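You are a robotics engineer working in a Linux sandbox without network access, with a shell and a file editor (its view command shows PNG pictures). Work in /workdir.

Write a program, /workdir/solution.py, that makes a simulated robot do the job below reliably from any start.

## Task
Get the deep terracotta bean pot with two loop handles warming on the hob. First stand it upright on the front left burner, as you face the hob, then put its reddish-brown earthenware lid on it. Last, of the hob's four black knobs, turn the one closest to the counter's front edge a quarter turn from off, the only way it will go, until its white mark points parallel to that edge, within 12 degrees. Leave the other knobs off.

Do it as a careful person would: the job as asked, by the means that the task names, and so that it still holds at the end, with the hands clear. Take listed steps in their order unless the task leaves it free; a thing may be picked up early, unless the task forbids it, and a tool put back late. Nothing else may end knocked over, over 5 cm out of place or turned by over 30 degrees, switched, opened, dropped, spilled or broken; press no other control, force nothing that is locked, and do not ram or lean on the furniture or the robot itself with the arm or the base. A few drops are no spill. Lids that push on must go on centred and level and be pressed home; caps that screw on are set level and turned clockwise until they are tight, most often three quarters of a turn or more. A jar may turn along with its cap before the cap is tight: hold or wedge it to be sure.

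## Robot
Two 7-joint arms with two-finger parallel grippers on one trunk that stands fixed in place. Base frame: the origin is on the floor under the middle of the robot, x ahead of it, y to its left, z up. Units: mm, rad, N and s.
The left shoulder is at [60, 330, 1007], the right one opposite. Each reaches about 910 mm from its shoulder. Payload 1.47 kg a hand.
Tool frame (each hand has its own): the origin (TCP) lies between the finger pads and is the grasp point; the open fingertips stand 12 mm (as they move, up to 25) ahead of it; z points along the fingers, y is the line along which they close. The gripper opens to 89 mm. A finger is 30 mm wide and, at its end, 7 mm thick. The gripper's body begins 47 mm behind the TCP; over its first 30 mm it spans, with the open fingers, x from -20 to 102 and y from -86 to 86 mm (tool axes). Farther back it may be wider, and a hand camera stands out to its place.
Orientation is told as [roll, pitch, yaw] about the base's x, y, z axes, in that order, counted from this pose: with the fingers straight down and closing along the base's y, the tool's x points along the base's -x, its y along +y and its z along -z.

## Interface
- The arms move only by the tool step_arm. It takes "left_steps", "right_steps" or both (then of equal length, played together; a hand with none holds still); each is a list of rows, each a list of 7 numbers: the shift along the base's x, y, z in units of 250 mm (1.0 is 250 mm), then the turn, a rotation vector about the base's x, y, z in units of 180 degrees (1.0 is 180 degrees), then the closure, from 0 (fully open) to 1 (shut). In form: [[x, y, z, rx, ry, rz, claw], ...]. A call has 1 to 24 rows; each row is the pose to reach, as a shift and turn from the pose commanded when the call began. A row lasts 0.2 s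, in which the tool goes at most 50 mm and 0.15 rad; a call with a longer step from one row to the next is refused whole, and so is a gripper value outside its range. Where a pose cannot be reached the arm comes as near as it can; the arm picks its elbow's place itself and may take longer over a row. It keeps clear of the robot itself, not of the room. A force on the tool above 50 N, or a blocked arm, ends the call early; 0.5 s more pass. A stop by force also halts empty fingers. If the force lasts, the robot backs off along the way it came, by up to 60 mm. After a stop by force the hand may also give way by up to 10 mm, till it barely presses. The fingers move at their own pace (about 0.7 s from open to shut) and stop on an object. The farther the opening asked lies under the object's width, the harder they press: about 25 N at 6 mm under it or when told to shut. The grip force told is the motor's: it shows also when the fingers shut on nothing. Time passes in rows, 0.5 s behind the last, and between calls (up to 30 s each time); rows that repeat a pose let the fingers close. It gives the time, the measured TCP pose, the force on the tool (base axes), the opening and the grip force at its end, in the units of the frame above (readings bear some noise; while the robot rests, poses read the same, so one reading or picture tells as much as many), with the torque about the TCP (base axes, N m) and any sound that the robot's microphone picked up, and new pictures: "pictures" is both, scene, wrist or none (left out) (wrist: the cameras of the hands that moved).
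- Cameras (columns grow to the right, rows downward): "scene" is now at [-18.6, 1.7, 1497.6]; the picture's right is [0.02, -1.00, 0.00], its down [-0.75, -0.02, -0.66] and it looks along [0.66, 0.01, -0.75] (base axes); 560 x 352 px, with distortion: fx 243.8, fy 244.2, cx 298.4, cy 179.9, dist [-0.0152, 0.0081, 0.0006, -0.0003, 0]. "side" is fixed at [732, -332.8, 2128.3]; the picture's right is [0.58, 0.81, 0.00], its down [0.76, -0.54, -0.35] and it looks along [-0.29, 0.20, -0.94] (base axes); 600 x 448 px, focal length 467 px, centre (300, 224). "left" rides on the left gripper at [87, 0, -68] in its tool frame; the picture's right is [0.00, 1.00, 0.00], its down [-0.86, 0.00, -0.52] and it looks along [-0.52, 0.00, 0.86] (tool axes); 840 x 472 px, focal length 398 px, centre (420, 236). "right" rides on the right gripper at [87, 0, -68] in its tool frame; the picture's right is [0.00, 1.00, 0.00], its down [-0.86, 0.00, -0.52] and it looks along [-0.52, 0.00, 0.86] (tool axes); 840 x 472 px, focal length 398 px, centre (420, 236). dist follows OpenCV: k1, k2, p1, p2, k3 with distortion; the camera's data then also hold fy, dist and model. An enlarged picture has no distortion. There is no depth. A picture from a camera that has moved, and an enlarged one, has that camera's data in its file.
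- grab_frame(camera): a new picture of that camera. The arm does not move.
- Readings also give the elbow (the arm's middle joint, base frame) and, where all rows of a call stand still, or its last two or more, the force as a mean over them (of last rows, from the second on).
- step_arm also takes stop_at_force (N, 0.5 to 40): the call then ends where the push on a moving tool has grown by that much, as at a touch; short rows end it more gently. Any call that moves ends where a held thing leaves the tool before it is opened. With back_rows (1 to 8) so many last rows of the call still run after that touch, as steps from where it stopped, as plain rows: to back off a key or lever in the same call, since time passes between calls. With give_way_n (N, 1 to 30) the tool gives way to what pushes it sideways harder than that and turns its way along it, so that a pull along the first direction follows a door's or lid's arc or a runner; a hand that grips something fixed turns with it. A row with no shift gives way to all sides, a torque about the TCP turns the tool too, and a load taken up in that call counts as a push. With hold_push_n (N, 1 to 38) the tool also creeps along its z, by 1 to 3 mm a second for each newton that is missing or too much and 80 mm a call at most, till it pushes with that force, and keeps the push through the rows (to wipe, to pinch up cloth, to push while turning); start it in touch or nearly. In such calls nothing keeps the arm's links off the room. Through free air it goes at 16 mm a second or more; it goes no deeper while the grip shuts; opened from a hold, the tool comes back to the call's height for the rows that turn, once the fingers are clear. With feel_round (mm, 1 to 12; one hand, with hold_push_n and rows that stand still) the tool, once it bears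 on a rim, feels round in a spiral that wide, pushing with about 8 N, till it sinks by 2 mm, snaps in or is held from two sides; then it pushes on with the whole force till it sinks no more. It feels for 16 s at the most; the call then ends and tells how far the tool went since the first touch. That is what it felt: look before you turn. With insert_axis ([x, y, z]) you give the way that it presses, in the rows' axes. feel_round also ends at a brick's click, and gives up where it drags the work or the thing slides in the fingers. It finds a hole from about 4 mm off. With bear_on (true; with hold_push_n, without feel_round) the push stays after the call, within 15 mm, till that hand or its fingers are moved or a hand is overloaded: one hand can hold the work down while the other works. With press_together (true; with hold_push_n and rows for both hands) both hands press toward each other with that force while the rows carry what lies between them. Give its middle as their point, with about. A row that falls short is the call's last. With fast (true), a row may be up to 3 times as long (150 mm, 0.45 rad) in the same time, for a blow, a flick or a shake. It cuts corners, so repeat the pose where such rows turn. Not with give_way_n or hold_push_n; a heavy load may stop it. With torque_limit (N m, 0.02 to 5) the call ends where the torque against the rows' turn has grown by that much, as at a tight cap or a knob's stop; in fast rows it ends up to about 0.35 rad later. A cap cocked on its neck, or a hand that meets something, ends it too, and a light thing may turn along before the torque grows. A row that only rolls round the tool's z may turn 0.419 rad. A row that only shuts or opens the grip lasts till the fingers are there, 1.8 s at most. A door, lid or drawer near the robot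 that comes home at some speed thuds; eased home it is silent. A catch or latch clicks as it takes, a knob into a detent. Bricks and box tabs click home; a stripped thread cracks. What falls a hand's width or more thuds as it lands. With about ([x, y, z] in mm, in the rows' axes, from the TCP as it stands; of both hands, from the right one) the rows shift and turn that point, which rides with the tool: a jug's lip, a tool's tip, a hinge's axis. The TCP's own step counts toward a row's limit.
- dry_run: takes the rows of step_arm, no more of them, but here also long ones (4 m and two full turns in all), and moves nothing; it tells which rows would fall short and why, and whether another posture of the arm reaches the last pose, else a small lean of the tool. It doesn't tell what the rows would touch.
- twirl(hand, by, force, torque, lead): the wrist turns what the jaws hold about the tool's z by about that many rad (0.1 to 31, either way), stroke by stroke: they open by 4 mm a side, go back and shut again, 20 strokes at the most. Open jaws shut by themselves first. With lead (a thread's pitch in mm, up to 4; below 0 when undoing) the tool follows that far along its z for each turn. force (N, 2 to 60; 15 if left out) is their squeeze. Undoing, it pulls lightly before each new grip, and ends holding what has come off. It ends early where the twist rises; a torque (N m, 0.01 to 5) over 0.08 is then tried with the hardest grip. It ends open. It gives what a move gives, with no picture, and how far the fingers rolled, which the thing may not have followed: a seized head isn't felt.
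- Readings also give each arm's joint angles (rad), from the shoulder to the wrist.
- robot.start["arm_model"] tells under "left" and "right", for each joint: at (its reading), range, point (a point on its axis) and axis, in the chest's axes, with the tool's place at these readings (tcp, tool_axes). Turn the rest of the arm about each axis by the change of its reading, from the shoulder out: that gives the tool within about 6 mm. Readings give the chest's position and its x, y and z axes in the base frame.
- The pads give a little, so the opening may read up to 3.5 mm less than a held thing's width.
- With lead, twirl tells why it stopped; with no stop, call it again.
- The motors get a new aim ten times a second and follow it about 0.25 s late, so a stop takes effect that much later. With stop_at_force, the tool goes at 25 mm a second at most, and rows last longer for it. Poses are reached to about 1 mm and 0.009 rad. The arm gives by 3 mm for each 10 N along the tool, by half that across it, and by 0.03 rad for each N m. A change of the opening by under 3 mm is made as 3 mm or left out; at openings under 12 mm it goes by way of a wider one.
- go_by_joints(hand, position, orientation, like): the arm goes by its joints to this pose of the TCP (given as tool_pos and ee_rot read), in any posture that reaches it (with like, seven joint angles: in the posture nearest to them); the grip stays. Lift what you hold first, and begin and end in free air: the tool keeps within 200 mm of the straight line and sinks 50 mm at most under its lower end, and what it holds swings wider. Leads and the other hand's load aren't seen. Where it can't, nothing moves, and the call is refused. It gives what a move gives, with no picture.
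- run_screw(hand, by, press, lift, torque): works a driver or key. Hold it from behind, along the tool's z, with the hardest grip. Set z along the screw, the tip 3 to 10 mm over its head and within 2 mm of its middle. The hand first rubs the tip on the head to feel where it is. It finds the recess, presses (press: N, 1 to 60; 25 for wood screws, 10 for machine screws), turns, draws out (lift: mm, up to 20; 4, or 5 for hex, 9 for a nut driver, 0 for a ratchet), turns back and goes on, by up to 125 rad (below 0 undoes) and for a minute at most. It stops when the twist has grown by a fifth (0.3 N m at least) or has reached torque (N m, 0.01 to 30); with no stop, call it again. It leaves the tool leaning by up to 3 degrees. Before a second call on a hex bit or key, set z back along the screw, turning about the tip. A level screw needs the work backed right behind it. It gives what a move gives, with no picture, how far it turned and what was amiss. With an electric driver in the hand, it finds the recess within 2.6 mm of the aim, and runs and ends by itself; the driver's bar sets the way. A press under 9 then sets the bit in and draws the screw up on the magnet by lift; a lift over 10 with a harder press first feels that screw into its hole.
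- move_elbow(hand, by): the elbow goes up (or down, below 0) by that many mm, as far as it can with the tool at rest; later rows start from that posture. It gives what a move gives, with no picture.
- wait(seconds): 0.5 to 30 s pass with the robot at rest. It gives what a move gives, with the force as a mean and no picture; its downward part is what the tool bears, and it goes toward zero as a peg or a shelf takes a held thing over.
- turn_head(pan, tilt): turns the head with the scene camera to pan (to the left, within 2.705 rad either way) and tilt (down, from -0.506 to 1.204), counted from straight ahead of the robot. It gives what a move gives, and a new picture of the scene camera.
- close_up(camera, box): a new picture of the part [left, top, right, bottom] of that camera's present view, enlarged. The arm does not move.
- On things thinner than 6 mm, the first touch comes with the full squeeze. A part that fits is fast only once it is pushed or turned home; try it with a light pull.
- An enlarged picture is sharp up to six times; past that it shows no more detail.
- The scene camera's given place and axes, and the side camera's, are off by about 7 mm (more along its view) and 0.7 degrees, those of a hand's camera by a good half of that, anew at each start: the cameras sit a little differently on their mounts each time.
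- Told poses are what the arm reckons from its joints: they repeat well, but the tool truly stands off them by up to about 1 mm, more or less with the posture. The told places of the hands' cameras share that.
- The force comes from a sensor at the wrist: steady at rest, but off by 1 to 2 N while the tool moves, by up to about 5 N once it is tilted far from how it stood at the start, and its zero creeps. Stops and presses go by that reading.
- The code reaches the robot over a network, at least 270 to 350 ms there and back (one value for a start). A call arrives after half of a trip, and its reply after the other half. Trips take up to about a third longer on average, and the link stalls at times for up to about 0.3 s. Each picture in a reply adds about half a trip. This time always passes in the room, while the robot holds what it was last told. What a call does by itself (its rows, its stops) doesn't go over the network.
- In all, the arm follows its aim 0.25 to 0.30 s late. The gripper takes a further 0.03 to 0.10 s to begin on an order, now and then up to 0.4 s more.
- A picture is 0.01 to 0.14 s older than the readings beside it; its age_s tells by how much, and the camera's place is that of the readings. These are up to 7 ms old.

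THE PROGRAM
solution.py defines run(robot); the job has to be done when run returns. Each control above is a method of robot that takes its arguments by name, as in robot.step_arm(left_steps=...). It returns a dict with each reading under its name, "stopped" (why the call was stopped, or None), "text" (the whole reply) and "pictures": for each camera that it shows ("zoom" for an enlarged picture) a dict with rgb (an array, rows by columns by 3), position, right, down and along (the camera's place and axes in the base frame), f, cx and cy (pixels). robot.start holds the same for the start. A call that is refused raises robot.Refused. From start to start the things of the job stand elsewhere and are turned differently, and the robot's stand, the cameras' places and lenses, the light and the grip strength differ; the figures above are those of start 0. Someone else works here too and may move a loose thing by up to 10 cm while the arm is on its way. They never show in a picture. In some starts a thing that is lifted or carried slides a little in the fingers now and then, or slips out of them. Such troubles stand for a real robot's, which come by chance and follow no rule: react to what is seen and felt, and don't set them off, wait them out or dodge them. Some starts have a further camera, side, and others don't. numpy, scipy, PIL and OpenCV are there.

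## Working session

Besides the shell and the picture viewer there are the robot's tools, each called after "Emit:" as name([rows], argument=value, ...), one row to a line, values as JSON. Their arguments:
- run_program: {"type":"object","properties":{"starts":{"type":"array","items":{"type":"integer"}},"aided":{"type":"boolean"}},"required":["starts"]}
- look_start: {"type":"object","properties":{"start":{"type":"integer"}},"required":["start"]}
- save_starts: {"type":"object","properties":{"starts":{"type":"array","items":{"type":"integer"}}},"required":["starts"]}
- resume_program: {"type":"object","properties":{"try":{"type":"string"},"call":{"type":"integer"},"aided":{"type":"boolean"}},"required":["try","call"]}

Start 0 reads:
time_s: 0.0
left_tool_pos: [296.8, 121.0, 1291.9]
left_ee_rot: [0.0, -0.002, -0.003]
left_contact_force: [0.0, 0.0, 0.0]
left_wrist_torque: [0.0, 0.0, 0.0]
left_gripper_width: 88.7
left_gripper_force: 0.0
left_joint angles: [0.841, -0.253, -0.082, 1.314, -0.024, 2.077, -2.395]
left_elbow: [47.9, 350.1, 1304.1]
right_tool_pos: [264.9, -541.1, 1273.6]
right_ee_rot: [-0.002, 0.0, -0.002]
right_contact_force: [0.0, 0.0, 0.0]
right_wrist_torque: [0.0, 0.0, 0.0]
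right_gripper_width: 88.7
right_gripper_force: 0.1
right_joint angles: [-0.958, -0.367, 0.099, 1.478, 0.038, 2.026, 2.293]
right_elbow: [32.0, -281.0, 1299.0]
chest position: [0.0, 0.1, 1007.1]
chest axes: [[1.0, -0.0002, 0.0], [0.0002, 1.0, 0.0], [0.0, 0.0, 1.0]]
head pan, tilt: [0.021, 0.852]
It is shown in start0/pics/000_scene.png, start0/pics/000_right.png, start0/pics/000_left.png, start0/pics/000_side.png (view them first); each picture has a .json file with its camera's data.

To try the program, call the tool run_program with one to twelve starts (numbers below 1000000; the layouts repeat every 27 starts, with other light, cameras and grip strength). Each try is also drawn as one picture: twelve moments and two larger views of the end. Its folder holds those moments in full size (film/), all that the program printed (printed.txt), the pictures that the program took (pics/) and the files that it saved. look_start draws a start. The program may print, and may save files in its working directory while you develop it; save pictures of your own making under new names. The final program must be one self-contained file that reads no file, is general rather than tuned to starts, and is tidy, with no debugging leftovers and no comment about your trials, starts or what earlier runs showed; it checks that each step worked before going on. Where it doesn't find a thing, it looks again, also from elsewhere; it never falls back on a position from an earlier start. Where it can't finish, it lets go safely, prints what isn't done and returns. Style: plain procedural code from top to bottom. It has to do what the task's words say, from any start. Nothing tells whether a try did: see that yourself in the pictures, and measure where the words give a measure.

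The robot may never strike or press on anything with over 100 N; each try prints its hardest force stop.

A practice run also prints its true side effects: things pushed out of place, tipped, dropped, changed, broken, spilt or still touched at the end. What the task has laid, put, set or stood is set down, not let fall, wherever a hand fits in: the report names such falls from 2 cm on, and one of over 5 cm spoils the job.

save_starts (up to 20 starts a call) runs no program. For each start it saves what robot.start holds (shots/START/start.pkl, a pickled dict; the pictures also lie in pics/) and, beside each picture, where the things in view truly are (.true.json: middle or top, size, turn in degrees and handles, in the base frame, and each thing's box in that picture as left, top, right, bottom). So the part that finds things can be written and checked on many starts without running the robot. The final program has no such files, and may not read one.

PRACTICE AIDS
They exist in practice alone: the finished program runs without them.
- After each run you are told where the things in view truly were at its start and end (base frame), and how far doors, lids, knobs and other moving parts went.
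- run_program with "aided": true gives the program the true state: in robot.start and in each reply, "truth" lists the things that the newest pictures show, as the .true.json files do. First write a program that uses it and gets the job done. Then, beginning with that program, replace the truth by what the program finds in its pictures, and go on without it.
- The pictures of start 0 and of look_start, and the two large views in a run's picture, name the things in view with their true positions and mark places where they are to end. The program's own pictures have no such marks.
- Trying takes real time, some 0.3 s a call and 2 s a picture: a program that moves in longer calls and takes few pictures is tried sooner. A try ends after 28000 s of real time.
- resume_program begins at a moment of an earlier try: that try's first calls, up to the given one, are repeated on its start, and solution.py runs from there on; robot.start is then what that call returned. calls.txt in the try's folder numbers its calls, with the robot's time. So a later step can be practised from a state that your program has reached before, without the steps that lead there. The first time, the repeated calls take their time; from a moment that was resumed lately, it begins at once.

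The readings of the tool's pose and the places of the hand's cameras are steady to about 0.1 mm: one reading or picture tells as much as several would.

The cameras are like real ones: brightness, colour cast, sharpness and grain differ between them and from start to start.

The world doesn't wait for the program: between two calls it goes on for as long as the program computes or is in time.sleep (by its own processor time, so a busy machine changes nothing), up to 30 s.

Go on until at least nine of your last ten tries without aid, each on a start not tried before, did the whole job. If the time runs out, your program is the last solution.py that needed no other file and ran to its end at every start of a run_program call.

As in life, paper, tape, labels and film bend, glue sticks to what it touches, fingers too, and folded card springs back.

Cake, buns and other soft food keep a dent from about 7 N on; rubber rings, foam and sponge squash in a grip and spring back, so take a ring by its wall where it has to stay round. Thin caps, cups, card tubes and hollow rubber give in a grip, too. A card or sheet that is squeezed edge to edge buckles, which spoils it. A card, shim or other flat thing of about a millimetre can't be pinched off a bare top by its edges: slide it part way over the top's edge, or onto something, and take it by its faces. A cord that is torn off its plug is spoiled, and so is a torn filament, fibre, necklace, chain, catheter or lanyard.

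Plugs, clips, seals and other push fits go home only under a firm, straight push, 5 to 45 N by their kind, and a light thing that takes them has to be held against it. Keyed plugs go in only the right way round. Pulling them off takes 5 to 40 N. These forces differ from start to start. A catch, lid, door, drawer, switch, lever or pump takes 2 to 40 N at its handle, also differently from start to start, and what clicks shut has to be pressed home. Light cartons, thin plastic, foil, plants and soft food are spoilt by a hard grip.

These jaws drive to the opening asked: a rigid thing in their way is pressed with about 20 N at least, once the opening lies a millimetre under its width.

```bash
cd /workdir; ls -laR . | head -50; cat start0/pics/*.json; nproc; free -g; python3 -c "import cv2, scipy, numpy, sys; print(cv2.__version__, scipy.__version__, numpy.__version__, sys.version)"
```

```text
.:
total 16
drwxr-xr-x  4 agent agent 4096 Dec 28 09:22 .
drwxr-xr-x 22 root  root  4096 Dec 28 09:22 ..
drwxr-xr-x  2 agent agent 4096 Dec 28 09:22 pics
drwxr-xr-x  3 agent agent 4096 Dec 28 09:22 start0

./pics:
total 8
drwxr-xr-x 2 agent agent 4096 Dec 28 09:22 .
drwxr-xr-x 4 agent agent 4096 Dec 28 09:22 ..

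./start0:
total 12
drwxr-xr-x 3 agent agent 4096 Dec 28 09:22 .
drwxr-xr-x 4 agent agent 4096 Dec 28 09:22 ..
drwxr-xr-x 2 agent agent 4096 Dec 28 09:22 pics

./start0/pics:
total 1908
drwxr-xr-x 2 agent agent   4096 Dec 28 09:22 .
drwxr-xr-x 3 agent agent   4096 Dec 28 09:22 ..
-rw-r--r-- 1 agent agent    194 Jan  1  1970 000_left.json
-rw-r--r-- 1 agent agent 526748 Jan  1  1970 000_left.png
-rw-r--r-- 1 agent agent    196 Jan  1  1970 000_right.json
-rw-r--r-- 1 agent agent 564663 Jan  1  1970 000_right.png
-rw-r--r-- 1 agent agent    273 Jan  1  1970 000_scene.json
-rw-r--r-- 1 agent agent 327585 Jan  1  1970 000_scene.png
-rw-r--r-- 1 agent agent    194 Jan  1  1970 000_side.json
-rw-r--r-- 1 agent agent 505482 Jan  1  1970 000_side.png
{"position": [210.8, 121.8, 1359.5], "right": [0.0029, 1.0, 0.0007], "down": [0.8546, -0.0028, 0.5194], "along": [0.5194, -0.0009, -0.8546], "f": 397.7, "cx": 420.0, "cy": 236.0, "age_s": 0.078}{"position": [178.2, -540.3, 1341.6], "right": [0.0007, 1.0, -0.0005], "down": [0.8553, -0.0003, 0.5181], "along": [0.5181, -0.0009, -0.8553], "f": 397.7, "cx": 420.0, "cy": 236.0, "age_s": 0.092}{"position": [-18.6, 1.7, 1497.6], "right": [0.0207, -0.9998, 0.0], "down": [-0.7525, -0.0156, -0.6584], "along": [0.6582, 0.0136, -0.7527], "f": 243.8, "cx": 298.4, "cy": 179.9, "fy": 244.2, "dist": [-0.0152, 0.0081, 0.0006, -0.0003, 0], "model": "radial", "age_s": 0.078}{"position": [732.0, -332.8, 2128.3], "right": [0.5809, 0.814, 0.0], "down": [0.7617, -0.5436, -0.3527], "along": [-0.2871, 0.2049, -0.9357], "f": 467.0, "cx": 300.0, "cy": 224.0, "age_s": 0.07}2
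               total        used        free      shared  buff/cache   available
Mem:               3           0           3           0           0           3
Swap:              0           0           0
4.12.0 1.16.1 2.3.5 3.13.15 (main, Aug  5 2026, 12:25:43) [GCC 15.3.0]
```

View /workdir/start0/pics/000_scene.png

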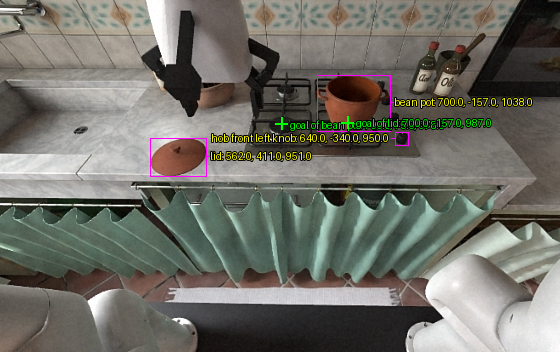

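View /workdir/start0/pics/000_right.png

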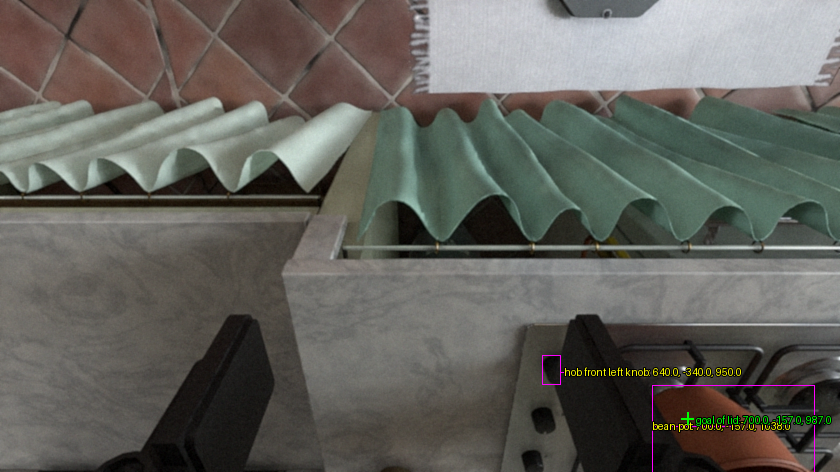

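View /workdir/start0/pics/000_left.png

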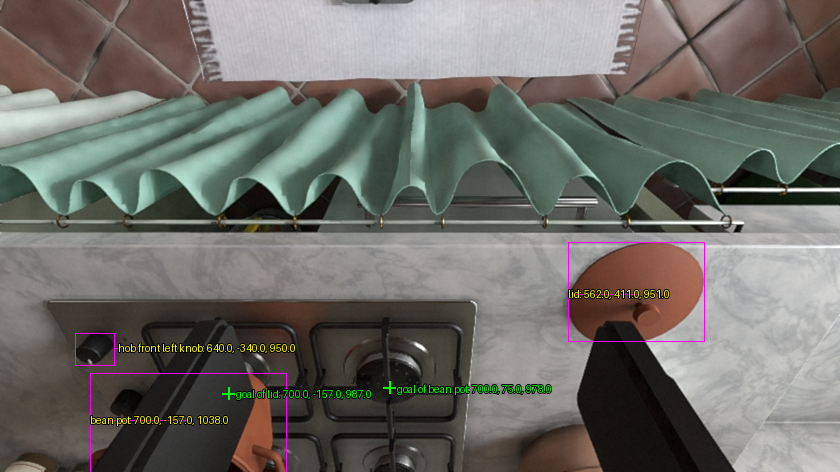

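View /workdir/start0/pics/000_side.png

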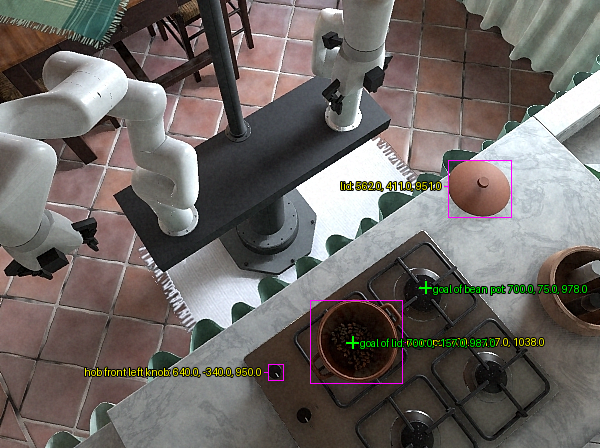

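Emit:
save_starts(starts=[0,1,2,3,4,5,6,7,8,9,10,11,12,13,14,15,16,17,18,19])

```text
shots/0: start.pkl, pics/000_scene.true.json, pics/000_right.true.json, pics/000_left.true.json, pics/000_side.true.json
shots/1: start.pkl, pics/000_scene.true.json, pics/000_right.true.json, pics/000_left.true.json, pics/000_side.true.json
shots/2: start.pkl, pics/000_scene.true.json, pics/000_right.true.json, pics/000_left.true.json, pics/000_side.true.json
shots/3: start.pkl, pics/000_scene.true.json, pics/000_right.true.json, pics/000_left.true.json, pics/000_side.true.json
shots/4: start.pkl, pics/000_scene.true.json, pics/000_right.true.json, pics/000_left.true.json, pics/000_side.true.json
shots/5: start.pkl, pics/000_scene.true.json, pics/000_right.true.json, pics/000_left.true.json, pics/000_side.true.json
shots/6: start.pkl, pics/000_scene.true.json, pics/000_right.true.json, pics/000_left.true.json, pics/000_side.true.json
shots/7: start.pkl, pics/000_scene.true.json, pics/000_right.true.json, pics/000_left.true.json, pics/000_side.true.json
shots/8: start.pkl, pics/000_scene.true.json, pics/000_right.true.json, pics/000_left.true.json, pics/000_side.true.json
shots/9: start.pkl, pics/000_scene.true.json, pics/000_right.true.json, pics/000_left.true.json, pics/000_side.true.json
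shots/10: start.pkl, pics/000_scene.true.json, pics/000_right.true.json, pics/000_left.true.json, pics/000_side.true.json
shots/11: start.pkl, pics/000_scene.true.json, pics/000_right.true.json, pics/000_left.true.json, pics/000_side.true.json
shots/12: start.pkl, pics/000_scene.true.json, pics/000_right.true.json, pics/000_left.true.json, pics/000_side.true.json
shots/13: start.pkl, pics/000_scene.true.json, pics/000_right.true.json, pics/000_left.true.json, pics/000_side.true.json
shots/14: start.pkl, pics/000_scene.true.json, pics/000_right.true.json, pics/000_left.true.json, pics/000_side.true.json
shots/15: start.pkl, pics/000_scene.true.json, pics/000_right.true.json, pics/000_left.true.json, pics/000_side.true.json
shots/16: start.pkl, pics/000_scene.true.json, pics/000_right.true.json, pics/000_left.true.json, pics/000_side.true.json
shots/17: start.pkl, pics/000_scene.true.json, pics/000_right.true.json, pics/000_left.true.json, pics/000_side.true.json
shots/18: start.pkl, pics/000_scene.true.json, pics/000_right.true.json, pics/000_left.true.json, pics/000_side.true.json
shots/19: start.pkl, pics/000_scene.true.json, pics/000_right.true.json, pics/000_left.true.json, pics/000_side.true.json
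```

```bash
cd /workdir; ls shots/0 shots/0/pics; for f in shots/0/pics/*.true.json; do echo $f; cat $f; echo; done; python3 -c "
import pickle
s=pickle.load(open('shots/0/start.pkl','rb'))
for k,v in s.items():
    if k=='pictures':
        for c,p in v.items():
            print(c,{kk:(vv if kk!='rgb' else vv.shape) for kk,vv in p.items()})
    else: print(repr(k),repr(v))
"
```

```text
shots/0:
pics
start.pkl

shots/0/pics:
000_left.json
000_left.png
000_left.true.json
000_right.json
000_right.png
000_right.true.json
000_scene.json
000_scene.png
000_scene.true.json
000_side.json
000_side.png
000_side.true.json
shots/0/pics/000_left.true.json
{"time_s": 0.0, "things": [{"name": "bean pot", "centre": [700.0, -157.0, 1038.0], "size": [234.0, 170.0, 120.0], "yaw": -90.0, "tilt": 0, "foot_top_z": [978.0, 1098.0], "box": [90, 373, 286, 472]}, {"name": "hob front left ring", "top": [700.0, 75.0, 978.0], "size": [170.0, 170.0], "yaw": -90.0}, {"name": "lid", "centre": [562.0, 411.0, 951.0], "size": [176.0, 176.0, 42.0], "yaw": -81.0, "tilt": 0, "foot_top_z": [930.0, 972.0], "box": [568, 242, 704, 341]}, {"name": "hob front left knob", "centre": [640.0, -340.0, 950.0], "handles": [[640.0, -340.0, 953.0]], "moves": "turns", "axis": [0.0, 0.0, -1.0], "pivot": [640.0, -340.0, 936.0], "now": 0.0, "shut_open": [0.0, 160.0], "box": [75, 333, 114, 365]}]}
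shots/0/pics/000_right.true.json
{"time_s": 0.0, "things": [{"name": "bean pot", "centre": [700.0, -157.0, 1038.0], "size": [234.0, 170.0, 120.0], "yaw": -90.0, "tilt": 0, "foot_top_z": [978.0, 1098.0], "box": [652, 385, 814, 472]}, {"name": "hob front left ring", "top": [700.0, 75.0, 978.0], "size": [170.0, 170.0], "yaw": -90.0}, {"name": "lid", "centre": [562.0, 411.0, 951.0], "size": [176.0, 176.0, 42.0], "yaw": -81.0, "tilt": 0, "foot_top_z": [930.0, 972.0]}, {"name": "hob front left knob", "centre": [640.0, -340.0, 950.0], "handles": [[640.0, -340.0, 953.0]], "moves": "turns", "axis": [0.0, 0.0, -1.0], "pivot": [640.0, -340.0, 936.0], "now": 0.0, "shut_open": [0.0, 160.0], "box": [542, 355, 560, 384]}]}
shots/0/pics/000_scene.true.json
{"time_s": 0.0, "things": [{"name": "bean pot", "centre": [700.0, -157.0, 1038.0], "size": [234.0, 170.0, 120.0], "yaw": -90.0, "tilt": 0, "foot_top_z": [978.0, 1098.0], "box": [317, 75, 390, 131]}, {"name": "hob front left ring", "top": [700.0, 75.0, 978.0], "size": [170.0, 170.0], "yaw": -90.0}, {"name": "lid", "centre": [562.0, 411.0, 951.0], "size": [176.0, 176.0, 42.0], "yaw": -81.0, "tilt": 0, "foot_top_z": [930.0, 972.0], "box": [150, 138, 206, 176]}, {"name": "hob front left knob", "centre": [640.0, -340.0, 950.0], "handles": [[640.0, -340.0, 953.0]], "moves": "turns", "axis": [0.0, 0.0, -1.0], "pivot": [640.0, -340.0, 936.0], "now": 0.0, "shut_open": [0.0, 160.0], "box": [395, 132, 408, 145]}]}
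shots/0/pics/000_side.true.json
{"time_s": 0.0, "things": [{"name": "bean pot", "centre": [700.0, -157.0, 1038.0], "size": [234.0, 170.0, 120.0], "yaw": -90.0, "tilt": 0, "foot_top_z": [978.0, 1098.0], "box": [310, 300, 402, 383]}, {"name": "hob front left ring", "top": [700.0, 75.0, 978.0], "size": [170.0, 170.0], "yaw": -90.0}, {"name": "lid", "centre": [562.0, 411.0, 951.0], "size": [176.0, 176.0, 42.0], "yaw": -81.0, "tilt": 0, "foot_top_z": [930.0, 972.0], "box": [448, 160, 511, 217]}, {"name": "hob front left knob", "centre": [640.0, -340.0, 950.0], "handles": [[640.0, -340.0, 953.0]], "moves": "turns", "axis": [0.0, 0.0, -1.0], "pivot": [640.0, -340.0, 936.0], "now": 0.0, "shut_open": [0.0, 160.0], "box": [268, 364, 283, 380]}]}
'stopped' None
'text' 'time_s: 0.0\nleft_tool_pos: [296.8, 121.0, 1291.9]\nleft_ee_rot: [0.0, -0.002, -0.003]\nleft_contact_force: [0.0, 0.0, 0.0]\nleft_wrist_torque: [0.0, 0.0, 0.0]\nleft_gripper_width: 88.7\nleft_gripper_force: 0.0\nleft_joint angles: [0.841, -0.253, -0.082, 1.314, -0.024, 2.077, -2.395]\nleft_elbow: [47.9, 350.1, 1304.1]\nright_tool_pos: [264.9, -541.1, 1273.6]\nright_ee_rot: [-0.002, 0.0, -0.002]\nright_contact_force: [0.0, 0.0, 0.0]\nright_wrist_torque: [0.0, 0.0, 0.0]\nright_gripper_width: 88.7\nright_gripper_force: 0.1\nright_joint angles: [-0.958, -0.367, 0.099, 1.478, 0.038, 2.026, 2.293]\nright_elbow: [32.0, -281.0, 1299.0]\nchest position: [0.0, 0.1, 1007.1]\nchest axes: [[1.0, -0.0002, 0.0], [0.0002, 1.0, 0.0], [0.0, 0.0, 1.0]]\nhead pan, tilt: [0.021, 0.852]'
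'time_s' 0.0
'left_tool_pos' [296.8, 121.0, 1291.9]
'left_ee_rot' [0.0, -0.002, -0.003]
'left_contact_force' [0.0, 0.0, 0.0]
'left_wrist_torque' [0.0, 0.0, 0.0]
'left_gripper_width' 88.7
'left_gripper_force' 0.0
'left_joint angles' [0.841, -0.253, -0.082, 1.314, -0.024, 2.077, -2.395]
'left_elbow' [47.9, 350.1, 1304.1]
'right_tool_pos' [264.9, -541.1, 1273.6]
'right_ee_rot' [-0.002, 0.0, -0.002]
'right_contact_force' [0.0, 0.0, 0.0]
'right_wrist_torque' [0.0, 0.0, 0.0]
'right_gripper_width' 88.7
'right_gripper_force' 0.1
'right_joint angles' [-0.958, -0.367, 0.099, 1.478, 0.038, 2.026, 2.293]
'right_elbow' [32.0, -281.0, 1299.0]
'chest position' [0.0, 0.1, 1007.1]
'chest axes' [[1.0, -0.0002, 0.0], [0.0002, 1.0, 0.0], [0.0, 0.0, 1.0]]
'head pan, tilt' [0.021, 0.852]
scene {'position': array([ -18.6,    1.7, 1497.6]), 'right': array([ 0.0207, -0.9998,  0.    ]), 'down': array([-0.7525, -0.0156, -0.6584]), 'along': array([ 0.6582,  0.0136, -0.7527]), 'f': 243.8, 'cx': 298.4, 'cy': 179.9, 'fy': 244.2, 'dist': array([-0.0152,  0.0081,  0.0006, -0.0003,  0.    ]), 'model': 'radial', 'age_s': 0.078, 'rgb': (352, 560, 3)}
right {'position': array([ 178.2, -540.3, 1341.6]), 'right': array([ 7.e-04,  1.e+00, -5.e-04]), 'down': array([ 8.553e-01, -3.000e-04,  5.181e-01]), 'along': array([ 0.5181, -0.0009, -0.8553]), 'f': 397.7, 'cx': 420.0, 'cy': 236.0, 'age_s': 0.092, 'rgb': (472, 840, 3)}
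left {'position': array([ 210.8,  121.8, 1359.5]), 'right': array([2.9e-03, 1.0e+00, 7.0e-04]), 'down': array([ 0.8546, -0.0028,  0.5194]), 'along': array([ 0.5194, -0.0009, -0.8546]), 'f': 397.7, 'cx': 420.0, 'cy': 236.0, 'age_s': 0.078, 'rgb': (472, 840, 3)}
side {'position': array([ 732. , -332.8, 2128.3]), 'right': array([0.5809, 0.814 , 0.    ]), 'down': array([ 0.7617, -0.5436, -0.3527]), 'along': array([-0.2871,  0.2049, -0.9357]), 'f': 467.0, 'cx': 300.0, 'cy': 224.0, 'age_s': 0.07, 'rgb': (448, 600, 3)}
'arm_model' {'left': {'at': [0.84125, -0.25342, -0.08238, 1.31476, -0.02478, 2.07729, -2.39512], 'range': [[-3.05433, 3.05433], [-2.02458, 2.05949], [-3.05433, 3.05433], [-0.05236, 3.15905], [-3.05433, 3.05433], [-1.65806, 3.10669], [-3.05433, 3.05433]], 'point': [[60.0, 330.0, 0.0], [60.0, 330.0, 0.0], [11.0, 384.7, 283.6], [48.0, 349.9, 296.8], [240.6, 173.0, 531.2], [240.6, 173.0, 531.2], [296.4, 121.2, 434.4]], 'axis': [[0.0, 0.0, -1.0], [0.7454, 0.6666, 0.0], [0.1671, -0.1869, -0.9681], [0.6898, 0.7237, -0.0206], [-0.6391, 0.5953, -0.4869], [0.6812, 0.7321, 0.001], [-0.0022, 0.0006, 1.0]], 'slides': [False, False, False, False, False, False, False], 'tcp': [296.7, 121.1, 284.6], 'tool_axes': [[-1.0, 0.0029, -0.0022], [0.0029, 1.0, -0.0006], [0.0022, -0.0006, -1.0]]}, 'right': {'at': [-0.95819, -0.36722, 0.09896, 1.47794, 0.03892, 2.0272, 2.29424], 'range': [[-3.05433, 3.05433], [-2.02458, 2.05949], [-3.05433, 3.05433], [-0.05236, 3.15905], [-3.05433, 3.05433], [-1.65806, 3.10669], [-3.05433, 3.05433]], 'point': [[60.0, -330.0, 0.0], [60.0, -330.0, 0.0], [-0.5, -243.9, 273.5], [31.8, -280.8, 292.2], [214.6, -483.5, 513.2], [214.6, -483.5, 513.2], [264.9, -540.7, 416.3]], 'axis': [[0.0, 0.0, 1.0], [0.8182, 0.575, 0.0], [-0.2065, 0.2938, 0.9333], [0.7611, 0.6477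, -0.0355], [0.5931, -0.6727, 0.4423], [0.7503, 0.6611, -0.0006], [0.0008, -0.0017, -1.0]], 'slides': [False, False, False, False, False, False, False], 'tcp': [265.0, -541.0, 266.5], 'tool_axes': [[-1.0, 0.0011, -0.0008], [0.0011, 1.0, -0.0017], [0.0008, -0.0017, -1.0]]}}
```

Emit:
save_starts(starts=[20,21,22,23,24,25,26])

```text
shots/20: start.pkl, pics/000_scene.true.json, pics/000_right.true.json, pics/000_left.true.json, pics/000_side.true.json
shots/21: start.pkl, pics/000_scene.true.json, pics/000_right.true.json, pics/000_left.true.json, pics/000_side.true.json
shots/22: start.pkl, pics/000_scene.true.json, pics/000_right.true.json, pics/000_left.true.json, pics/000_side.true.json
shots/23: start.pkl, pics/000_scene.true.json, pics/000_right.true.json, pics/000_left.true.json, pics/000_side.true.json
shots/24: start.pkl, pics/000_scene.true.json, pics/000_right.true.json, pics/000_left.true.json, pics/000_side.true.json
shots/25: start.pkl, pics/000_scene.true.json, pics/000_right.true.json, pics/000_left.true.json, pics/000_side.true.json
shots/26: start.pkl, pics/000_scene.true.json, pics/000_right.true.json, pics/000_left.true.json, pics/000_side.true.json
```

```bash
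cd /workdir; mkdir -p dev view; cat > dev/summ.py <<'E'
import pickle, json, glob, numpy as np, cv2
ims=[];sides=[]
for i in range(27):
    s=pickle.load(open(f'shots/{i}/start.pkl','rb'))
    th={}
    for f in glob.glob(f'shots/{i}/pics/*.true.json'):
        for t in json.load(open(f))['things']: th[t['name']]=t
    print(i, list(s['pictures']), 'chest',s['chest position'], 'head',s['head pan, tilt'], 'L',s['left_tool_pos'],'R',s['right_tool_pos'])
    for n,t in th.items():
        print('    ',n,{k:v for k,v in t.items() if k not in('name','box','handles','moves','axis','tilt')})
    im=s['pictures']['scene']['rgb'].copy()
    cv2.putText(im,str(i),(5,25),0,1,(255,255,0),2)
    ims.append(im)
    im=s['pictures']['side']['rgb'].copy()
    cv2.putText(im,str(i),(5,25),0,1,(255,255,0),2)
    sides.append(im)
for k in range(3):
    g=np.vstack([np.hstack(ims[k*9+r*3:k*9+r*3+3]) for r in range(3)])
    cv2.imwrite(f'view/scenes{k}.png',g[:,:,::-1])
    g=np.vstack([np.hstack(sides[k*9+r*3:k*9+r*3+3]) for r in range(3)])
    cv2.imwrite(f'view/sides{k}.png',g[:,:,::-1])
E
python3 dev/summ.py
```

```text
0 ['scene', 'right', 'left', 'side'] chest [0.0, 0.1, 1007.1] head [0.021, 0.852] L [296.8, 121.0, 1291.9] R [264.9, -541.1, 1273.6]
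     bean pot {'centre': [700.0, -157.0, 1038.0], 'size': [234.0, 170.0, 120.0], 'yaw': -90.0, 'foot_top_z': [978.0, 1098.0]}
     hob front left ring {'top': [700.0, 75.0, 978.0], 'size': [170.0, 170.0], 'yaw': -90.0}
     lid {'centre': [562.0, 411.0, 951.0], 'size': [176.0, 176.0, 42.0], 'yaw': -81.0, 'foot_top_z': [930.0, 972.0]}
     hob front left knob {'centre': [640.0, -340.0, 950.0], 'pivot': [640.0, -340.0, 936.0], 'now': 0.0, 'shut_open': [0.0, 160.0]}
1 ['scene', 'right', 'left', 'side'] chest [-0.0, 0.1, 1007.1] head [-0.11, 0.494] L [307.7, 88.1, 1280.9] R [324.1, -219.0, 1255.1]
     bean pot {'centre': [700.0, -207.0, 1038.0], 'size': [234.0, 170.0, 120.0], 'yaw': -90.0, 'foot_top_z': [978.0, 1098.0]}
     hob front left ring {'top': [700.0, 25.0, 978.0], 'size': [170.0, 170.0], 'yaw': -90.0}
     lid {'centre': [652.0, 274.0, 951.0], 'size': [176.0, 176.0, 42.0], 'yaw': -164.0, 'foot_top_z': [930.0, 972.0]}
     hob front left knob {'centre': [640.0, -390.0, 950.0], 'pivot': [640.0, -390.0, 936.0], 'now': 0.0, 'shut_open': [0.0, 160.0]}
     curtain ring {'centre': [482.0, 102.0, 870.0], 'now': 0.0, 'shut_open': [0.0, 562.0]}
2 ['scene', 'right', 'left', 'side'] chest [0.0, -0.0, 1007.0] head [0.024, 0.635] L [462.0, 30.3, 1229.9] R [281.2, -272.5, 1230.1]
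     bean pot {'centre': [650.0, -307.0, 1038.0], 'size': [234.0, 170.0, 120.0], 'yaw': -90.0, 'foot_top_z': [978.0, 1098.0]}
     hob front left ring {'top': [650.0, -75.0, 978.0], 'size': [170.0, 170.0], 'yaw': -90.0}
     lid {'centre': [629.0, 264.0, 951.0], 'size': [176.0, 176.0, 42.0], 'yaw': -7.0, 'foot_top_z': [930.0, 972.0]}
     hob front left knob {'centre': [590.0, -490.0, 950.0], 'pivot': [590.0, -490.0, 936.0], 'now': 0.0, 'shut_open': [0.0, 160.0]}
     curtain ring {'centre': [432.0, 258.0, 870.0], 'now': 0.0, 'shut_open': [0.0, 722.0]}
3 ['scene', 'right', 'left', 'side'] chest [-0.0, 0.0, 1007.1] head [-0.072, 0.784] L [313.2, 66.8, 1269.6] R [294.8, -654.7, 1229.8]
     bean pot {'centre': [700.0, -257.0, 1038.0], 'size': [234.0, 170.0, 120.0], 'yaw': -90.0, 'foot_top_z': [978.0, 1098.0]}
     hob front left ring {'top': [700.0, -25.0, 978.0], 'size': [170.0, 170.0], 'yaw': -90.0}
     lid {'centre': [672.0, 306.0, 951.0], 'size': [176.0, 176.0, 42.0], 'yaw': -9.0, 'foot_top_z': [930.0, 972.0]}
     hob front left knob {'centre': [640.0, -440.0, 950.0], 'pivot': [640.0, -440.0, 936.0], 'now': 0.0, 'shut_open': [0.0, 160.0]}
     curtain ring {'centre': [482.0, -33.0, 870.0], 'now': 0.0, 'shut_open': [0.0, 481.0]}
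4 ['scene', 'right', 'left', 'side'] chest [0.1, 0.0, 1007.0] head [-0.145, 0.634] L [462.6, 18.0, 1229.7] R [254.7, -194.0, 1336.0]
     bean pot {'centre': [700.0, -307.0, 1038.0], 'size': [234.0, 170.0, 120.0], 'yaw': -90.0, 'foot_top_z': [978.0, 1098.0]}
     hob front left ring {'top': [700.0, -75.0, 978.0], 'size': [170.0, 170.0], 'yaw': -90.0}
     lid {'centre': [644.0, 172.0, 951.0], 'size': [176.0, 176.0, 42.0], 'yaw': -15.0, 'foot_top_z': [930.0, 972.0]}
     hob front left knob {'centre': [640.0, -490.0, 950.0], 'pivot': [640.0, -490.0, 936.0], 'now': 0.0, 'shut_open': [0.0, 160.0]}
     curtain ring {'centre': [482.0, 258.0, 870.0], 'now': 0.0, 'shut_open': [0.0, 722.0]}
5 ['scene', 'right', 'left', 'side'] chest [-0.0, 0.1, 1006.8] head [0.143, 0.777] L [377.6, 102.2, 1229.9] R [351.1, -175.1, 1256.4]
     bean pot {'centre': [600.0, -207.0, 1038.0], 'size': [234.0, 170.0, 120.0], 'yaw': -90.0, 'foot_top_z': [978.0, 1098.0]}
     hob front left ring {'top': [600.0, 25.0, 978.0], 'size': [170.0, 170.0], 'yaw': -90.0}
     lid {'centre': [565.0, 345.0, 951.0], 'size': [176.0, 176.0, 42.0], 'yaw': 125.0, 'foot_top_z': [930.0, 972.0]}
     hob front left knob {'centre': [540.0, -390.0, 950.0], 'pivot': [540.0, -390.0, 936.0], 'now': 0.0, 'shut_open': [0.0, 160.0]}
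     curtain ring {'centre': [382.0, 358.0, 870.0], 'now': 0.0, 'shut_open': [0.0, 722.0]}
6 ['scene', 'right', 'left', 'side'] chest [0.1, -0.1, 1006.9] head [-0.115, 0.724] L [315.5, 56.7, 1229.9] R [276.6, -161.4, 1312.2]
     bean pot {'centre': [650.0, -257.0, 1038.0], 'size': [234.0, 170.0, 120.0], 'yaw': -90.0, 'foot_top_z': [978.0, 1098.0]}
     hob front left ring {'top': [650.0, -25.0, 978.0], 'size': [170.0, 170.0], 'yaw': -90.0}
     lid {'centre': [618.0, 285.0, 951.0], 'size': [176.0, 176.0, 42.0], 'yaw': 81.0, 'foot_top_z': [930.0, 972.0]}
     hob front left knob {'centre': [590.0, -440.0, 950.0], 'pivot': [590.0, -440.0, 936.0], 'now': 0.0, 'shut_open': [0.0, 160.0]}
     curtain ring {'centre': [432.0, -152.0, 870.0], 'now': 0.0, 'shut_open': [0.0, 401.0]}
7 ['scene', 'right', 'left', 'side'] chest [-0.0, -0.2, 1007.2] head [0.099, 0.836] L [377.6, 102.9, 1230.1] R [329.4, -210.6, 1252.2]
     bean pot {'centre': [700.0, -207.0, 1038.0], 'size': [234.0, 170.0, 120.0], 'yaw': -90.0, 'foot_top_z': [978.0, 1098.0]}
     hob front left ring {'top': [700.0, 25.0, 978.0], 'size': [170.0, 170.0], 'yaw': -90.0}
     lid {'centre': [592.0, 368.0, 951.0], 'size': [176.0, 176.0, 42.0], 'yaw': 63.0, 'foot_top_z': [930.0, 972.0]}
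     hob front left knob {'centre': [640.0, -390.0, 950.0], 'pivot': [640.0, -390.0, 936.0], 'now': 0.0, 'shut_open': [0.0, 160.0]}
     curtain ring {'centre': [482.0, -338.0, 870.0], 'now': 0.0, 'shut_open': [0.0, 241.0]}
8 ['scene', 'right', 'left', 'side'] chest [-0.2, -0.0, 1007.1] head [-0.147, 0.672] L [459.0, 59.5, 1229.9] R [262.0, -184.2, 1307.0]
     bean pot {'centre': [650.0, -257.0, 1038.0], 'size': [234.0, 170.0, 120.0], 'yaw': -90.0, 'foot_top_z': [978.0, 1098.0]}
     hob front left ring {'top': [650.0, -25.0, 978.0], 'size': [170.0, 170.0], 'yaw': -90.0}
     lid {'centre': [576.0, 241.0, 951.0], 'size': [176.0, 176.0, 42.0], 'yaw': 120.0, 'foot_top_z': [930.0, 972.0]}
     hob front left knob {'centre': [590.0, -440.0, 950.0], 'pivot': [590.0, -440.0, 936.0], 'now': 0.0, 'shut_open': [0.0, 160.0]}
     curtain ring {'centre': [432.0, 308.0, 870.0], 'now': 0.0, 'shut_open': [0.0, 722.0]}
9 ['scene', 'right', 'left', 'side'] chest [0.1, -0.1, 1006.9] head [0.208, 0.756] L [366.1, 140.9, 1230.0] R [272.9, -168.3, 1286.7]
     bean pot {'centre': [600.0, -157.0, 1038.0], 'size': [234.0, 170.0, 120.0], 'yaw': -90.0, 'foot_top_z': [978.0, 1098.0]}
     hob front left ring {'top': [600.0, 75.0, 978.0], 'size': [170.0, 170.0], 'yaw': -90.0}
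     lid {'centre': [471.0, 290.0, 951.0], 'size': [176.0, 176.0, 42.0], 'yaw': 166.0, 'foot_top_z': [930.0, 972.0]}
     hob front left knob {'centre': [540.0, -340.0, 950.0], 'pivot': [540.0, -340.0, 936.0], 'now': 0.0, 'shut_open': [0.0, 160.0]}
     curtain ring {'centre': [382.0, 408.0, 870.0], 'now': 0.0, 'shut_open': [0.0, 722.0]}
10 ['scene', 'right', 'left', 'side'] chest [-0.1, 0.1, 1006.9] head [-0.086, 0.784] L [315.5, 54.1, 1229.4] R [311.1, -641.7, 1230.5]
     bean pot {'centre': [700.0, -207.0, 1038.0], 'size': [234.0, 170.0, 120.0], 'yaw': -90.0, 'foot_top_z': [978.0, 1098.0]}
     hob front left ring {'top': [700.0, 25.0, 978.0], 'size': [170.0, 170.0], 'yaw': -90.0}
     lid {'centre': [680.0, 287.0, 951.0], 'size': [176.0, 176.0, 42.0], 'yaw': -96.0, 'foot_top_z': [930.0, 972.0]}
     hob front left knob {'centre': [640.0, -390.0, 950.0], 'pivot': [640.0, -390.0, 936.0], 'now': 0.0, 'shut_open': [0.0, 160.0]}
     curtain ring {'centre': [482.0, 245.0, 870.0], 'now': 0.0, 'shut_open': [0.0, 642.0]}
11 ['scene', 'right', 'left', 'side'] chest [-0.1, -0.1, 1006.9] head [-0.003, 0.599] L [381.6, 89.0, 1229.8] R [340.9, -191.3, 1230.2]
     bean pot {'centre': [600.0, -157.0, 1038.0], 'size': [234.0, 170.0, 120.0], 'yaw': -90.0, 'foot_top_z': [978.0, 1098.0]}
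     hob front left ring {'top': [600.0, 75.0, 978.0], 'size': [170.0, 170.0], 'yaw': -90.0}
     lid {'centre': [552.0, 369.0, 951.0], 'size': [176.0, 176.0, 42.0], 'yaw': -167.0, 'foot_top_z': [930.0, 972.0]}
     hob front left knob {'centre': [540.0, -340.0, 950.0], 'pivot': [540.0, -340.0, 936.0], 'now': 0.0, 'shut_open': [0.0, 160.0]}
     curtain ring {'centre': [382.0, 295.0, 870.0], 'now': 0.0, 'shut_open': [0.0, 642.0]}
     hob back left knob {'centre': [660.0, -340.0, 950.0], 'pivot': [660.0, -340.0, 936.0], 'now': 0.0, 'shut_open': [0.0, 160.0]}
12 ['scene', 'right', 'left', 'side'] chest [-0.0, -0.1, 1006.7] head [0.04, 0.812] L [316.1, 52.2, 1229.9] R [260.2, -186.6, 1333.6]
     bean pot {'centre': [700.0, -207.0, 1038.0], 'size': [234.0, 170.0, 120.0], 'yaw': -90.0, 'foot_top_z': [978.0, 1098.0]}
     hob front left ring {'top': [700.0, 25.0, 978.0], 'size': [170.0, 170.0], 'yaw': -90.0}
     lid {'centre': [606.0, 300.0, 951.0], 'size': [176.0, 176.0, 42.0], 'yaw': 89.0, 'foot_top_z': [930.0, 972.0]}
     hob front left knob {'centre': [640.0, -390.0, 950.0], 'pivot': [640.0, -390.0, 936.0], 'now': 0.0, 'shut_open': [0.0, 160.0]}
     curtain ring {'centre': [482.0, 245.0, 870.0], 'now': 0.0, 'shut_open': [0.0, 642.0]}
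13 ['scene', 'right', 'left', 'side'] chest [-0.2, -0.1, 1007.2] head [0.171, 0.534] L [382.1, 88.5, 1230.4] R [332.4, -206.9, 1229.8]
     bean pot {'centre': [600.0, -207.0, 1038.0], 'size': [234.0, 170.0, 120.0], 'yaw': -90.0, 'foot_top_z': [978.0, 1098.0]}
     hob front left ring {'top': [600.0, 25.0, 978.0], 'size': [170.0, 170.0], 'yaw': -90.0}
     lid {'centre': [543.0, 351.0, 951.0], 'size': [176.0, 176.0, 42.0], 'yaw': -76.0, 'foot_top_z': [930.0, 972.0]}
     hob front left knob {'centre': [540.0, -390.0, 950.0], 'pivot': [540.0, -390.0, 936.0], 'now': 0.0, 'shut_open': [0.0, 160.0]}
     curtain ring {'centre': [382.0, -429.0, 870.0], 'now': 0.0, 'shut_open': [0.0, 160.0]}
14 ['scene', 'right', 'left', 'side'] chest [-0.0, -0.2, 1007.2] head [0.033, 0.759] L [462.0, 30.4, 1229.5] R [321.4, -223.7, 1267.4]
     bean pot {'centre': [600.0, -257.0, 1038.0], 'size': [234.0, 170.0, 120.0], 'yaw': -90.0, 'foot_top_z': [978.0, 1098.0]}
     hob front left ring {'top': [600.0, -25.0, 978.0], 'size': [170.0, 170.0], 'yaw': -90.0}
     lid {'centre': [580.0, 202.0, 951.0], 'size': [176.0, 176.0, 42.0], 'yaw': 105.0, 'foot_top_z': [930.0, 972.0]}
     hob front left knob {'centre': [540.0, -440.0, 950.0], 'pivot': [540.0, -440.0, 936.0], 'now': 0.0, 'shut_open': [0.0, 160.0]}
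     curtain ring {'centre': [382.0, -388.0, 870.0], 'now': 0.0, 'shut_open': [0.0, 241.0]}
15 ['scene', 'right', 'left', 'side'] chest [0.1, 0.1, 1007.1] head [-0.045, 0.796] L [458.2, 63.9, 1229.6] R [294.3, -258.0, 1229.9]
     bean pot {'centre': [600.0, -257.0, 1038.0], 'size': [234.0, 170.0, 120.0], 'yaw': -90.0, 'foot_top_z': [978.0, 1098.0]}
     hob front left ring {'top': [600.0, -25.0, 978.0], 'size': [170.0, 170.0], 'yaw': -90.0}
     lid {'centre': [601.0, 307.0, 951.0], 'size': [176.0, 176.0, 42.0], 'yaw': -79.0, 'foot_top_z': [930.0, 972.0]}
     hob front left knob {'centre': [540.0, -440.0, 950.0], 'pivot': [540.0, -440.0, 936.0], 'now': 0.0, 'shut_open': [0.0, 160.0]}
     curtain ring {'centre': [382.0, 308.0, 870.0], 'now': 0.0, 'shut_open': [0.0, 722.0]}
16 ['scene', 'right', 'left', 'side'] chest [0.1, -0.0, 1007.0] head [-0.031, 0.735] L [387.4, 55.8, 1229.8] R [268.1, -176.0, 1300.3]
     bean pot {'centre': [600.0, -257.0, 1038.0], 'size': [234.0, 170.0, 120.0], 'yaw': -90.0, 'foot_top_z': [978.0, 1098.0]}
     hob front left ring {'top': [600.0, -25.0, 978.0], 'size': [170.0, 170.0], 'yaw': -90.0}
     lid {'centre': [556.0, 221.0, 951.0], 'size': [176.0, 176.0, 42.0], 'yaw': 173.0, 'foot_top_z': [930.0, 972.0]}
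     hob front left knob {'centre': [540.0, -440.0, 950.0], 'pivot': [540.0, -440.0, 936.0], 'now': 0.0, 'shut_open': [0.0, 160.0]}
     curtain ring {'centre': [382.0, 308.0, 870.0], 'now': 0.0, 'shut_open': [0.0, 722.0]}
17 ['scene', 'right', 'left', 'side'] chest [-0.1, -0.1, 1006.9] head [-0.183, 0.698] L [461.2, 39.3, 1229.7] R [256.3, -678.8, 1230.2]
     bean pot {'centre': [650.0, -307.0, 1038.0], 'size': [234.0, 170.0, 120.0], 'yaw': -90.0, 'foot_top_z': [978.0, 1098.0]}
     hob front left ring {'top': [650.0, -75.0, 978.0], 'size': [170.0, 170.0], 'yaw': -90.0}
     lid {'centre': [551.0, 195.0, 951.0], 'size': [176.0, 176.0, 42.0], 'yaw': -68.0, 'foot_top_z': [930.0, 972.0]}
     hob front left knob {'centre': [590.0, -490.0, 950.0], 'pivot': [590.0, -490.0, 936.0], 'now': 0.0, 'shut_open': [0.0, 160.0]}
     curtain ring {'centre': [432.0, -202.0, 870.0], 'now': 0.0, 'shut_open': [0.0, 401.0]}
18 ['scene', 'right', 'left', 'side'] chest [0.1, 0.2, 1006.8] head [0.002, 0.803] L [462.5, 21.0, 1229.9] R [254.6, -193.6, 1319.0]
     bean pot {'centre': [650.0, -307.0, 1038.0], 'size': [234.0, 170.0, 120.0], 'yaw': -90.0, 'foot_top_z': [978.0, 1098.0]}
     hob front left ring {'top': [650.0, -75.0, 978.0], 'size': [170.0, 170.0], 'yaw': -90.0}
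     lid {'centre': [522.0, 225.0, 951.0], 'size': [176.0, 176.0, 42.0], 'yaw': -105.0, 'foot_top_z': [930.0, 972.0]}
     hob front left knob {'centre': [590.0, -490.0, 950.0], 'pivot': [590.0, -490.0, 936.0], 'now': 0.0, 'shut_open': [0.0, 160.0]}
     curtain ring {'centre': [432.0, 258.0, 870.0], 'now': 0.0, 'shut_open': [0.0, 722.0]}
19 ['scene', 'right', 'left', 'side'] chest [0.1, 0.0, 1007.1] head [0.101, 0.688] L [310.9, 79.7, 1271.4] R [270.5, -172.6, 1297.3]
     bean pot {'centre': [600.0, -207.0, 1038.0], 'size': [234.0, 170.0, 120.0], 'yaw': -90.0, 'foot_top_z': [978.0, 1098.0]}
     hob front left ring {'top': [600.0, 25.0, 978.0], 'size': [170.0, 170.0], 'yaw': -90.0}
     lid {'centre': [593.0, 327.0, 951.0], 'size': [176.0, 176.0, 42.0], 'yaw': 101.0, 'foot_top_z': [930.0, 972.0]}
     hob front left knob {'centre': [540.0, -390.0, 950.0], 'pivot': [540.0, -390.0, 936.0], 'now': 0.0, 'shut_open': [0.0, 160.0]}
     curtain ring {'centre': [382.0, -102.0, 870.0], 'now': 0.0, 'shut_open': [0.0, 401.0]}
20 ['scene', 'right', 'left', 'side'] chest [-0.1, -0.0, 1007.0] head [0.017, 0.632] L [376.8, 106.3, 1229.9] R [332.3, -207.6, 1230.2]
     bean pot {'centre': [600.0, -207.0, 1038.0], 'size': [234.0, 170.0, 120.0], 'yaw': -90.0, 'foot_top_z': [978.0, 1098.0]}
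     hob front left ring {'top': [600.0, 25.0, 978.0], 'size': [170.0, 170.0], 'yaw': -90.0}
     lid {'centre': [468.0, 338.0, 951.0], 'size': [176.0, 176.0, 42.0], 'yaw': -160.0, 'foot_top_z': [930.0, 972.0]}
     hob front left knob {'centre': [540.0, -390.0, 950.0], 'pivot': [540.0, -390.0, 936.0], 'now': 0.0, 'shut_open': [0.0, 160.0]}
     curtain ring {'centre': [382.0, 358.0, 870.0], 'now': 0.0, 'shut_open': [0.0, 722.0]}
21 ['scene', 'right', 'left', 'side'] chest [0.0, -0.0, 1006.9] head [-0.026, 0.794] L [315.5, 53.9, 1230.3] R [351.9, -171.4, 1230.3]
     bean pot {'centre': [600.0, -207.0, 1038.0], 'size': [234.0, 170.0, 120.0], 'yaw': -90.0, 'foot_top_z': [978.0, 1098.0]}
     hob front left ring {'top': [600.0, 25.0, 978.0], 'size': [170.0, 170.0], 'yaw': -90.0}
     lid {'centre': [533.0, 361.0, 951.0], 'size': [176.0, 176.0, 42.0], 'yaw': -75.0, 'foot_top_z': [930.0, 972.0]}
     hob front left knob {'centre': [540.0, -390.0, 950.0], 'pivot': [540.0, -390.0, 936.0], 'now': 0.0, 'shut_open': [0.0, 160.0]}
     curtain ring {'centre': [382.0, -429.0, 870.0], 'now': 0.0, 'shut_open': [0.0, 160.0]}
22 ['scene', 'right', 'left', 'side'] chest [0.0, -0.0, 1007.0] head [-0.056, 0.668] L [301.9, 107.0, 1276.8] R [288.3, -139.8, 1316.6]
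     bean pot {'centre': [700.0, -207.0, 1038.0], 'size': [234.0, 170.0, 120.0], 'yaw': -90.0, 'foot_top_z': [978.0, 1098.0]}
     hob front left ring {'top': [700.0, 25.0, 978.0], 'size': [170.0, 170.0], 'yaw': -90.0}
     lid {'centre': [598.0, 321.0, 951.0], 'size': [176.0, 176.0, 42.0], 'yaw': 80.0, 'foot_top_z': [930.0, 972.0]}
     hob front left knob {'centre': [640.0, -390.0, 950.0], 'pivot': [640.0, -390.0, 936.0], 'now': 0.0, 'shut_open': [0.0, 160.0]}
     curtain ring {'centre': [482.0, 102.0, 870.0], 'now': 0.0, 'shut_open': [0.0, 562.0]}
23 ['scene', 'right', 'left', 'side'] chest [0.0, -0.2, 1007.0] head [-0.024, 0.782] L [314.4, 61.9, 1230.0] R [324.7, -219.5, 1287.7]
     bean pot {'centre': [600.0, -257.0, 1038.0], 'size': [234.0, 170.0, 120.0], 'yaw': -90.0, 'foot_top_z': [978.0, 1098.0]}
     hob front left ring {'top': [600.0, -25.0, 978.0], 'size': [170.0, 170.0], 'yaw': -90.0}
     lid {'centre': [454.0, 187.0, 951.0], 'size': [176.0, 176.0, 42.0], 'yaw': -177.0, 'foot_top_z': [930.0, 972.0]}
     hob front left knob {'centre': [540.0, -440.0, 950.0], 'pivot': [540.0, -440.0, 936.0], 'now': 0.0, 'shut_open': [0.0, 160.0]}
     curtain ring {'centre': [382.0, 308.0, 870.0], 'now': 0.0, 'shut_open': [0.0, 722.0]}
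24 ['scene', 'right', 'left', 'side'] chest [0.1, -0.1, 1006.9] head [-0.173, 0.764] L [462.5, 15.7, 1229.7] R [247.0, -204.1, 1334.4]
     bean pot {'centre': [650.0, -307.0, 1038.0], 'size': [234.0, 170.0, 120.0], 'yaw': -90.0, 'foot_top_z': [978.0, 1098.0]}
     hob front left ring {'top': [650.0, -75.0, 978.0], 'size': [170.0, 170.0], 'yaw': -90.0}
     lid {'centre': [641.0, 159.0, 951.0], 'size': [176.0, 176.0, 42.0], 'yaw': -108.0, 'foot_top_z': [930.0, 972.0]}
     hob front left knob {'centre': [590.0, -490.0, 950.0], 'pivot': [590.0, -490.0, 936.0], 'now': 0.0, 'shut_open': [0.0, 160.0]}
     curtain ring {'centre': [432.0, 258.0, 870.0], 'now': 0.0, 'shut_open': [0.0, 722.0]}
25 ['scene', 'right', 'left', 'side'] chest [0.0, -0.0, 1006.9] head [0.038, 0.634] L [315.3, 58.9, 1229.9] R [243.2, -559.5, 1294.2]
     bean pot {'centre': [650.0, -207.0, 1038.0], 'size': [234.0, 170.0, 120.0], 'yaw': -90.0, 'foot_top_z': [978.0, 1098.0]}
     hob front left ring {'top': [650.0, 25.0, 978.0], 'size': [170.0, 170.0], 'yaw': -90.0}
     lid {'centre': [605.0, 314.0, 951.0], 'size': [176.0, 176.0, 42.0], 'yaw': 131.0, 'foot_top_z': [930.0, 972.0]}
     hob front left knob {'centre': [590.0, -390.0, 950.0], 'pivot': [590.0, -390.0, 936.0], 'now': 0.0, 'shut_open': [0.0, 160.0]}
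     curtain ring {'centre': [432.0, 245.0, 870.0], 'now': 0.0, 'shut_open': [0.0, 642.0]}
26 ['scene', 'right', 'left', 'side'] chest [0.0, 0.2, 1006.9] head [-0.01, 0.56] L [460.3, 48.0, 1229.8] R [264.7, -180.7, 1325.7]
     bean pot {'centre': [650.0, -257.0, 1038.0], 'size': [234.0, 170.0, 120.0], 'yaw': -90.0, 'foot_top_z': [978.0, 1098.0]}
     hob front left ring {'top': [650.0, -25.0, 978.0], 'size': [170.0, 170.0], 'yaw': -90.0}
     lid {'centre': [519.0, 311.0, 951.0], 'size': [176.0, 176.0, 42.0], 'yaw': 44.0, 'foot_top_z': [930.0, 972.0]}
     hob front left knob {'centre': [590.0, -440.0, 950.0], 'pivot': [590.0, -440.0, 936.0], 'now': 0.0, 'shut_open': [0.0, 160.0]}
     curtain ring {'centre': [432.0, 308.0, 870.0], 'now': 0.0, 'shut_open': [0.0, 722.0]}
```

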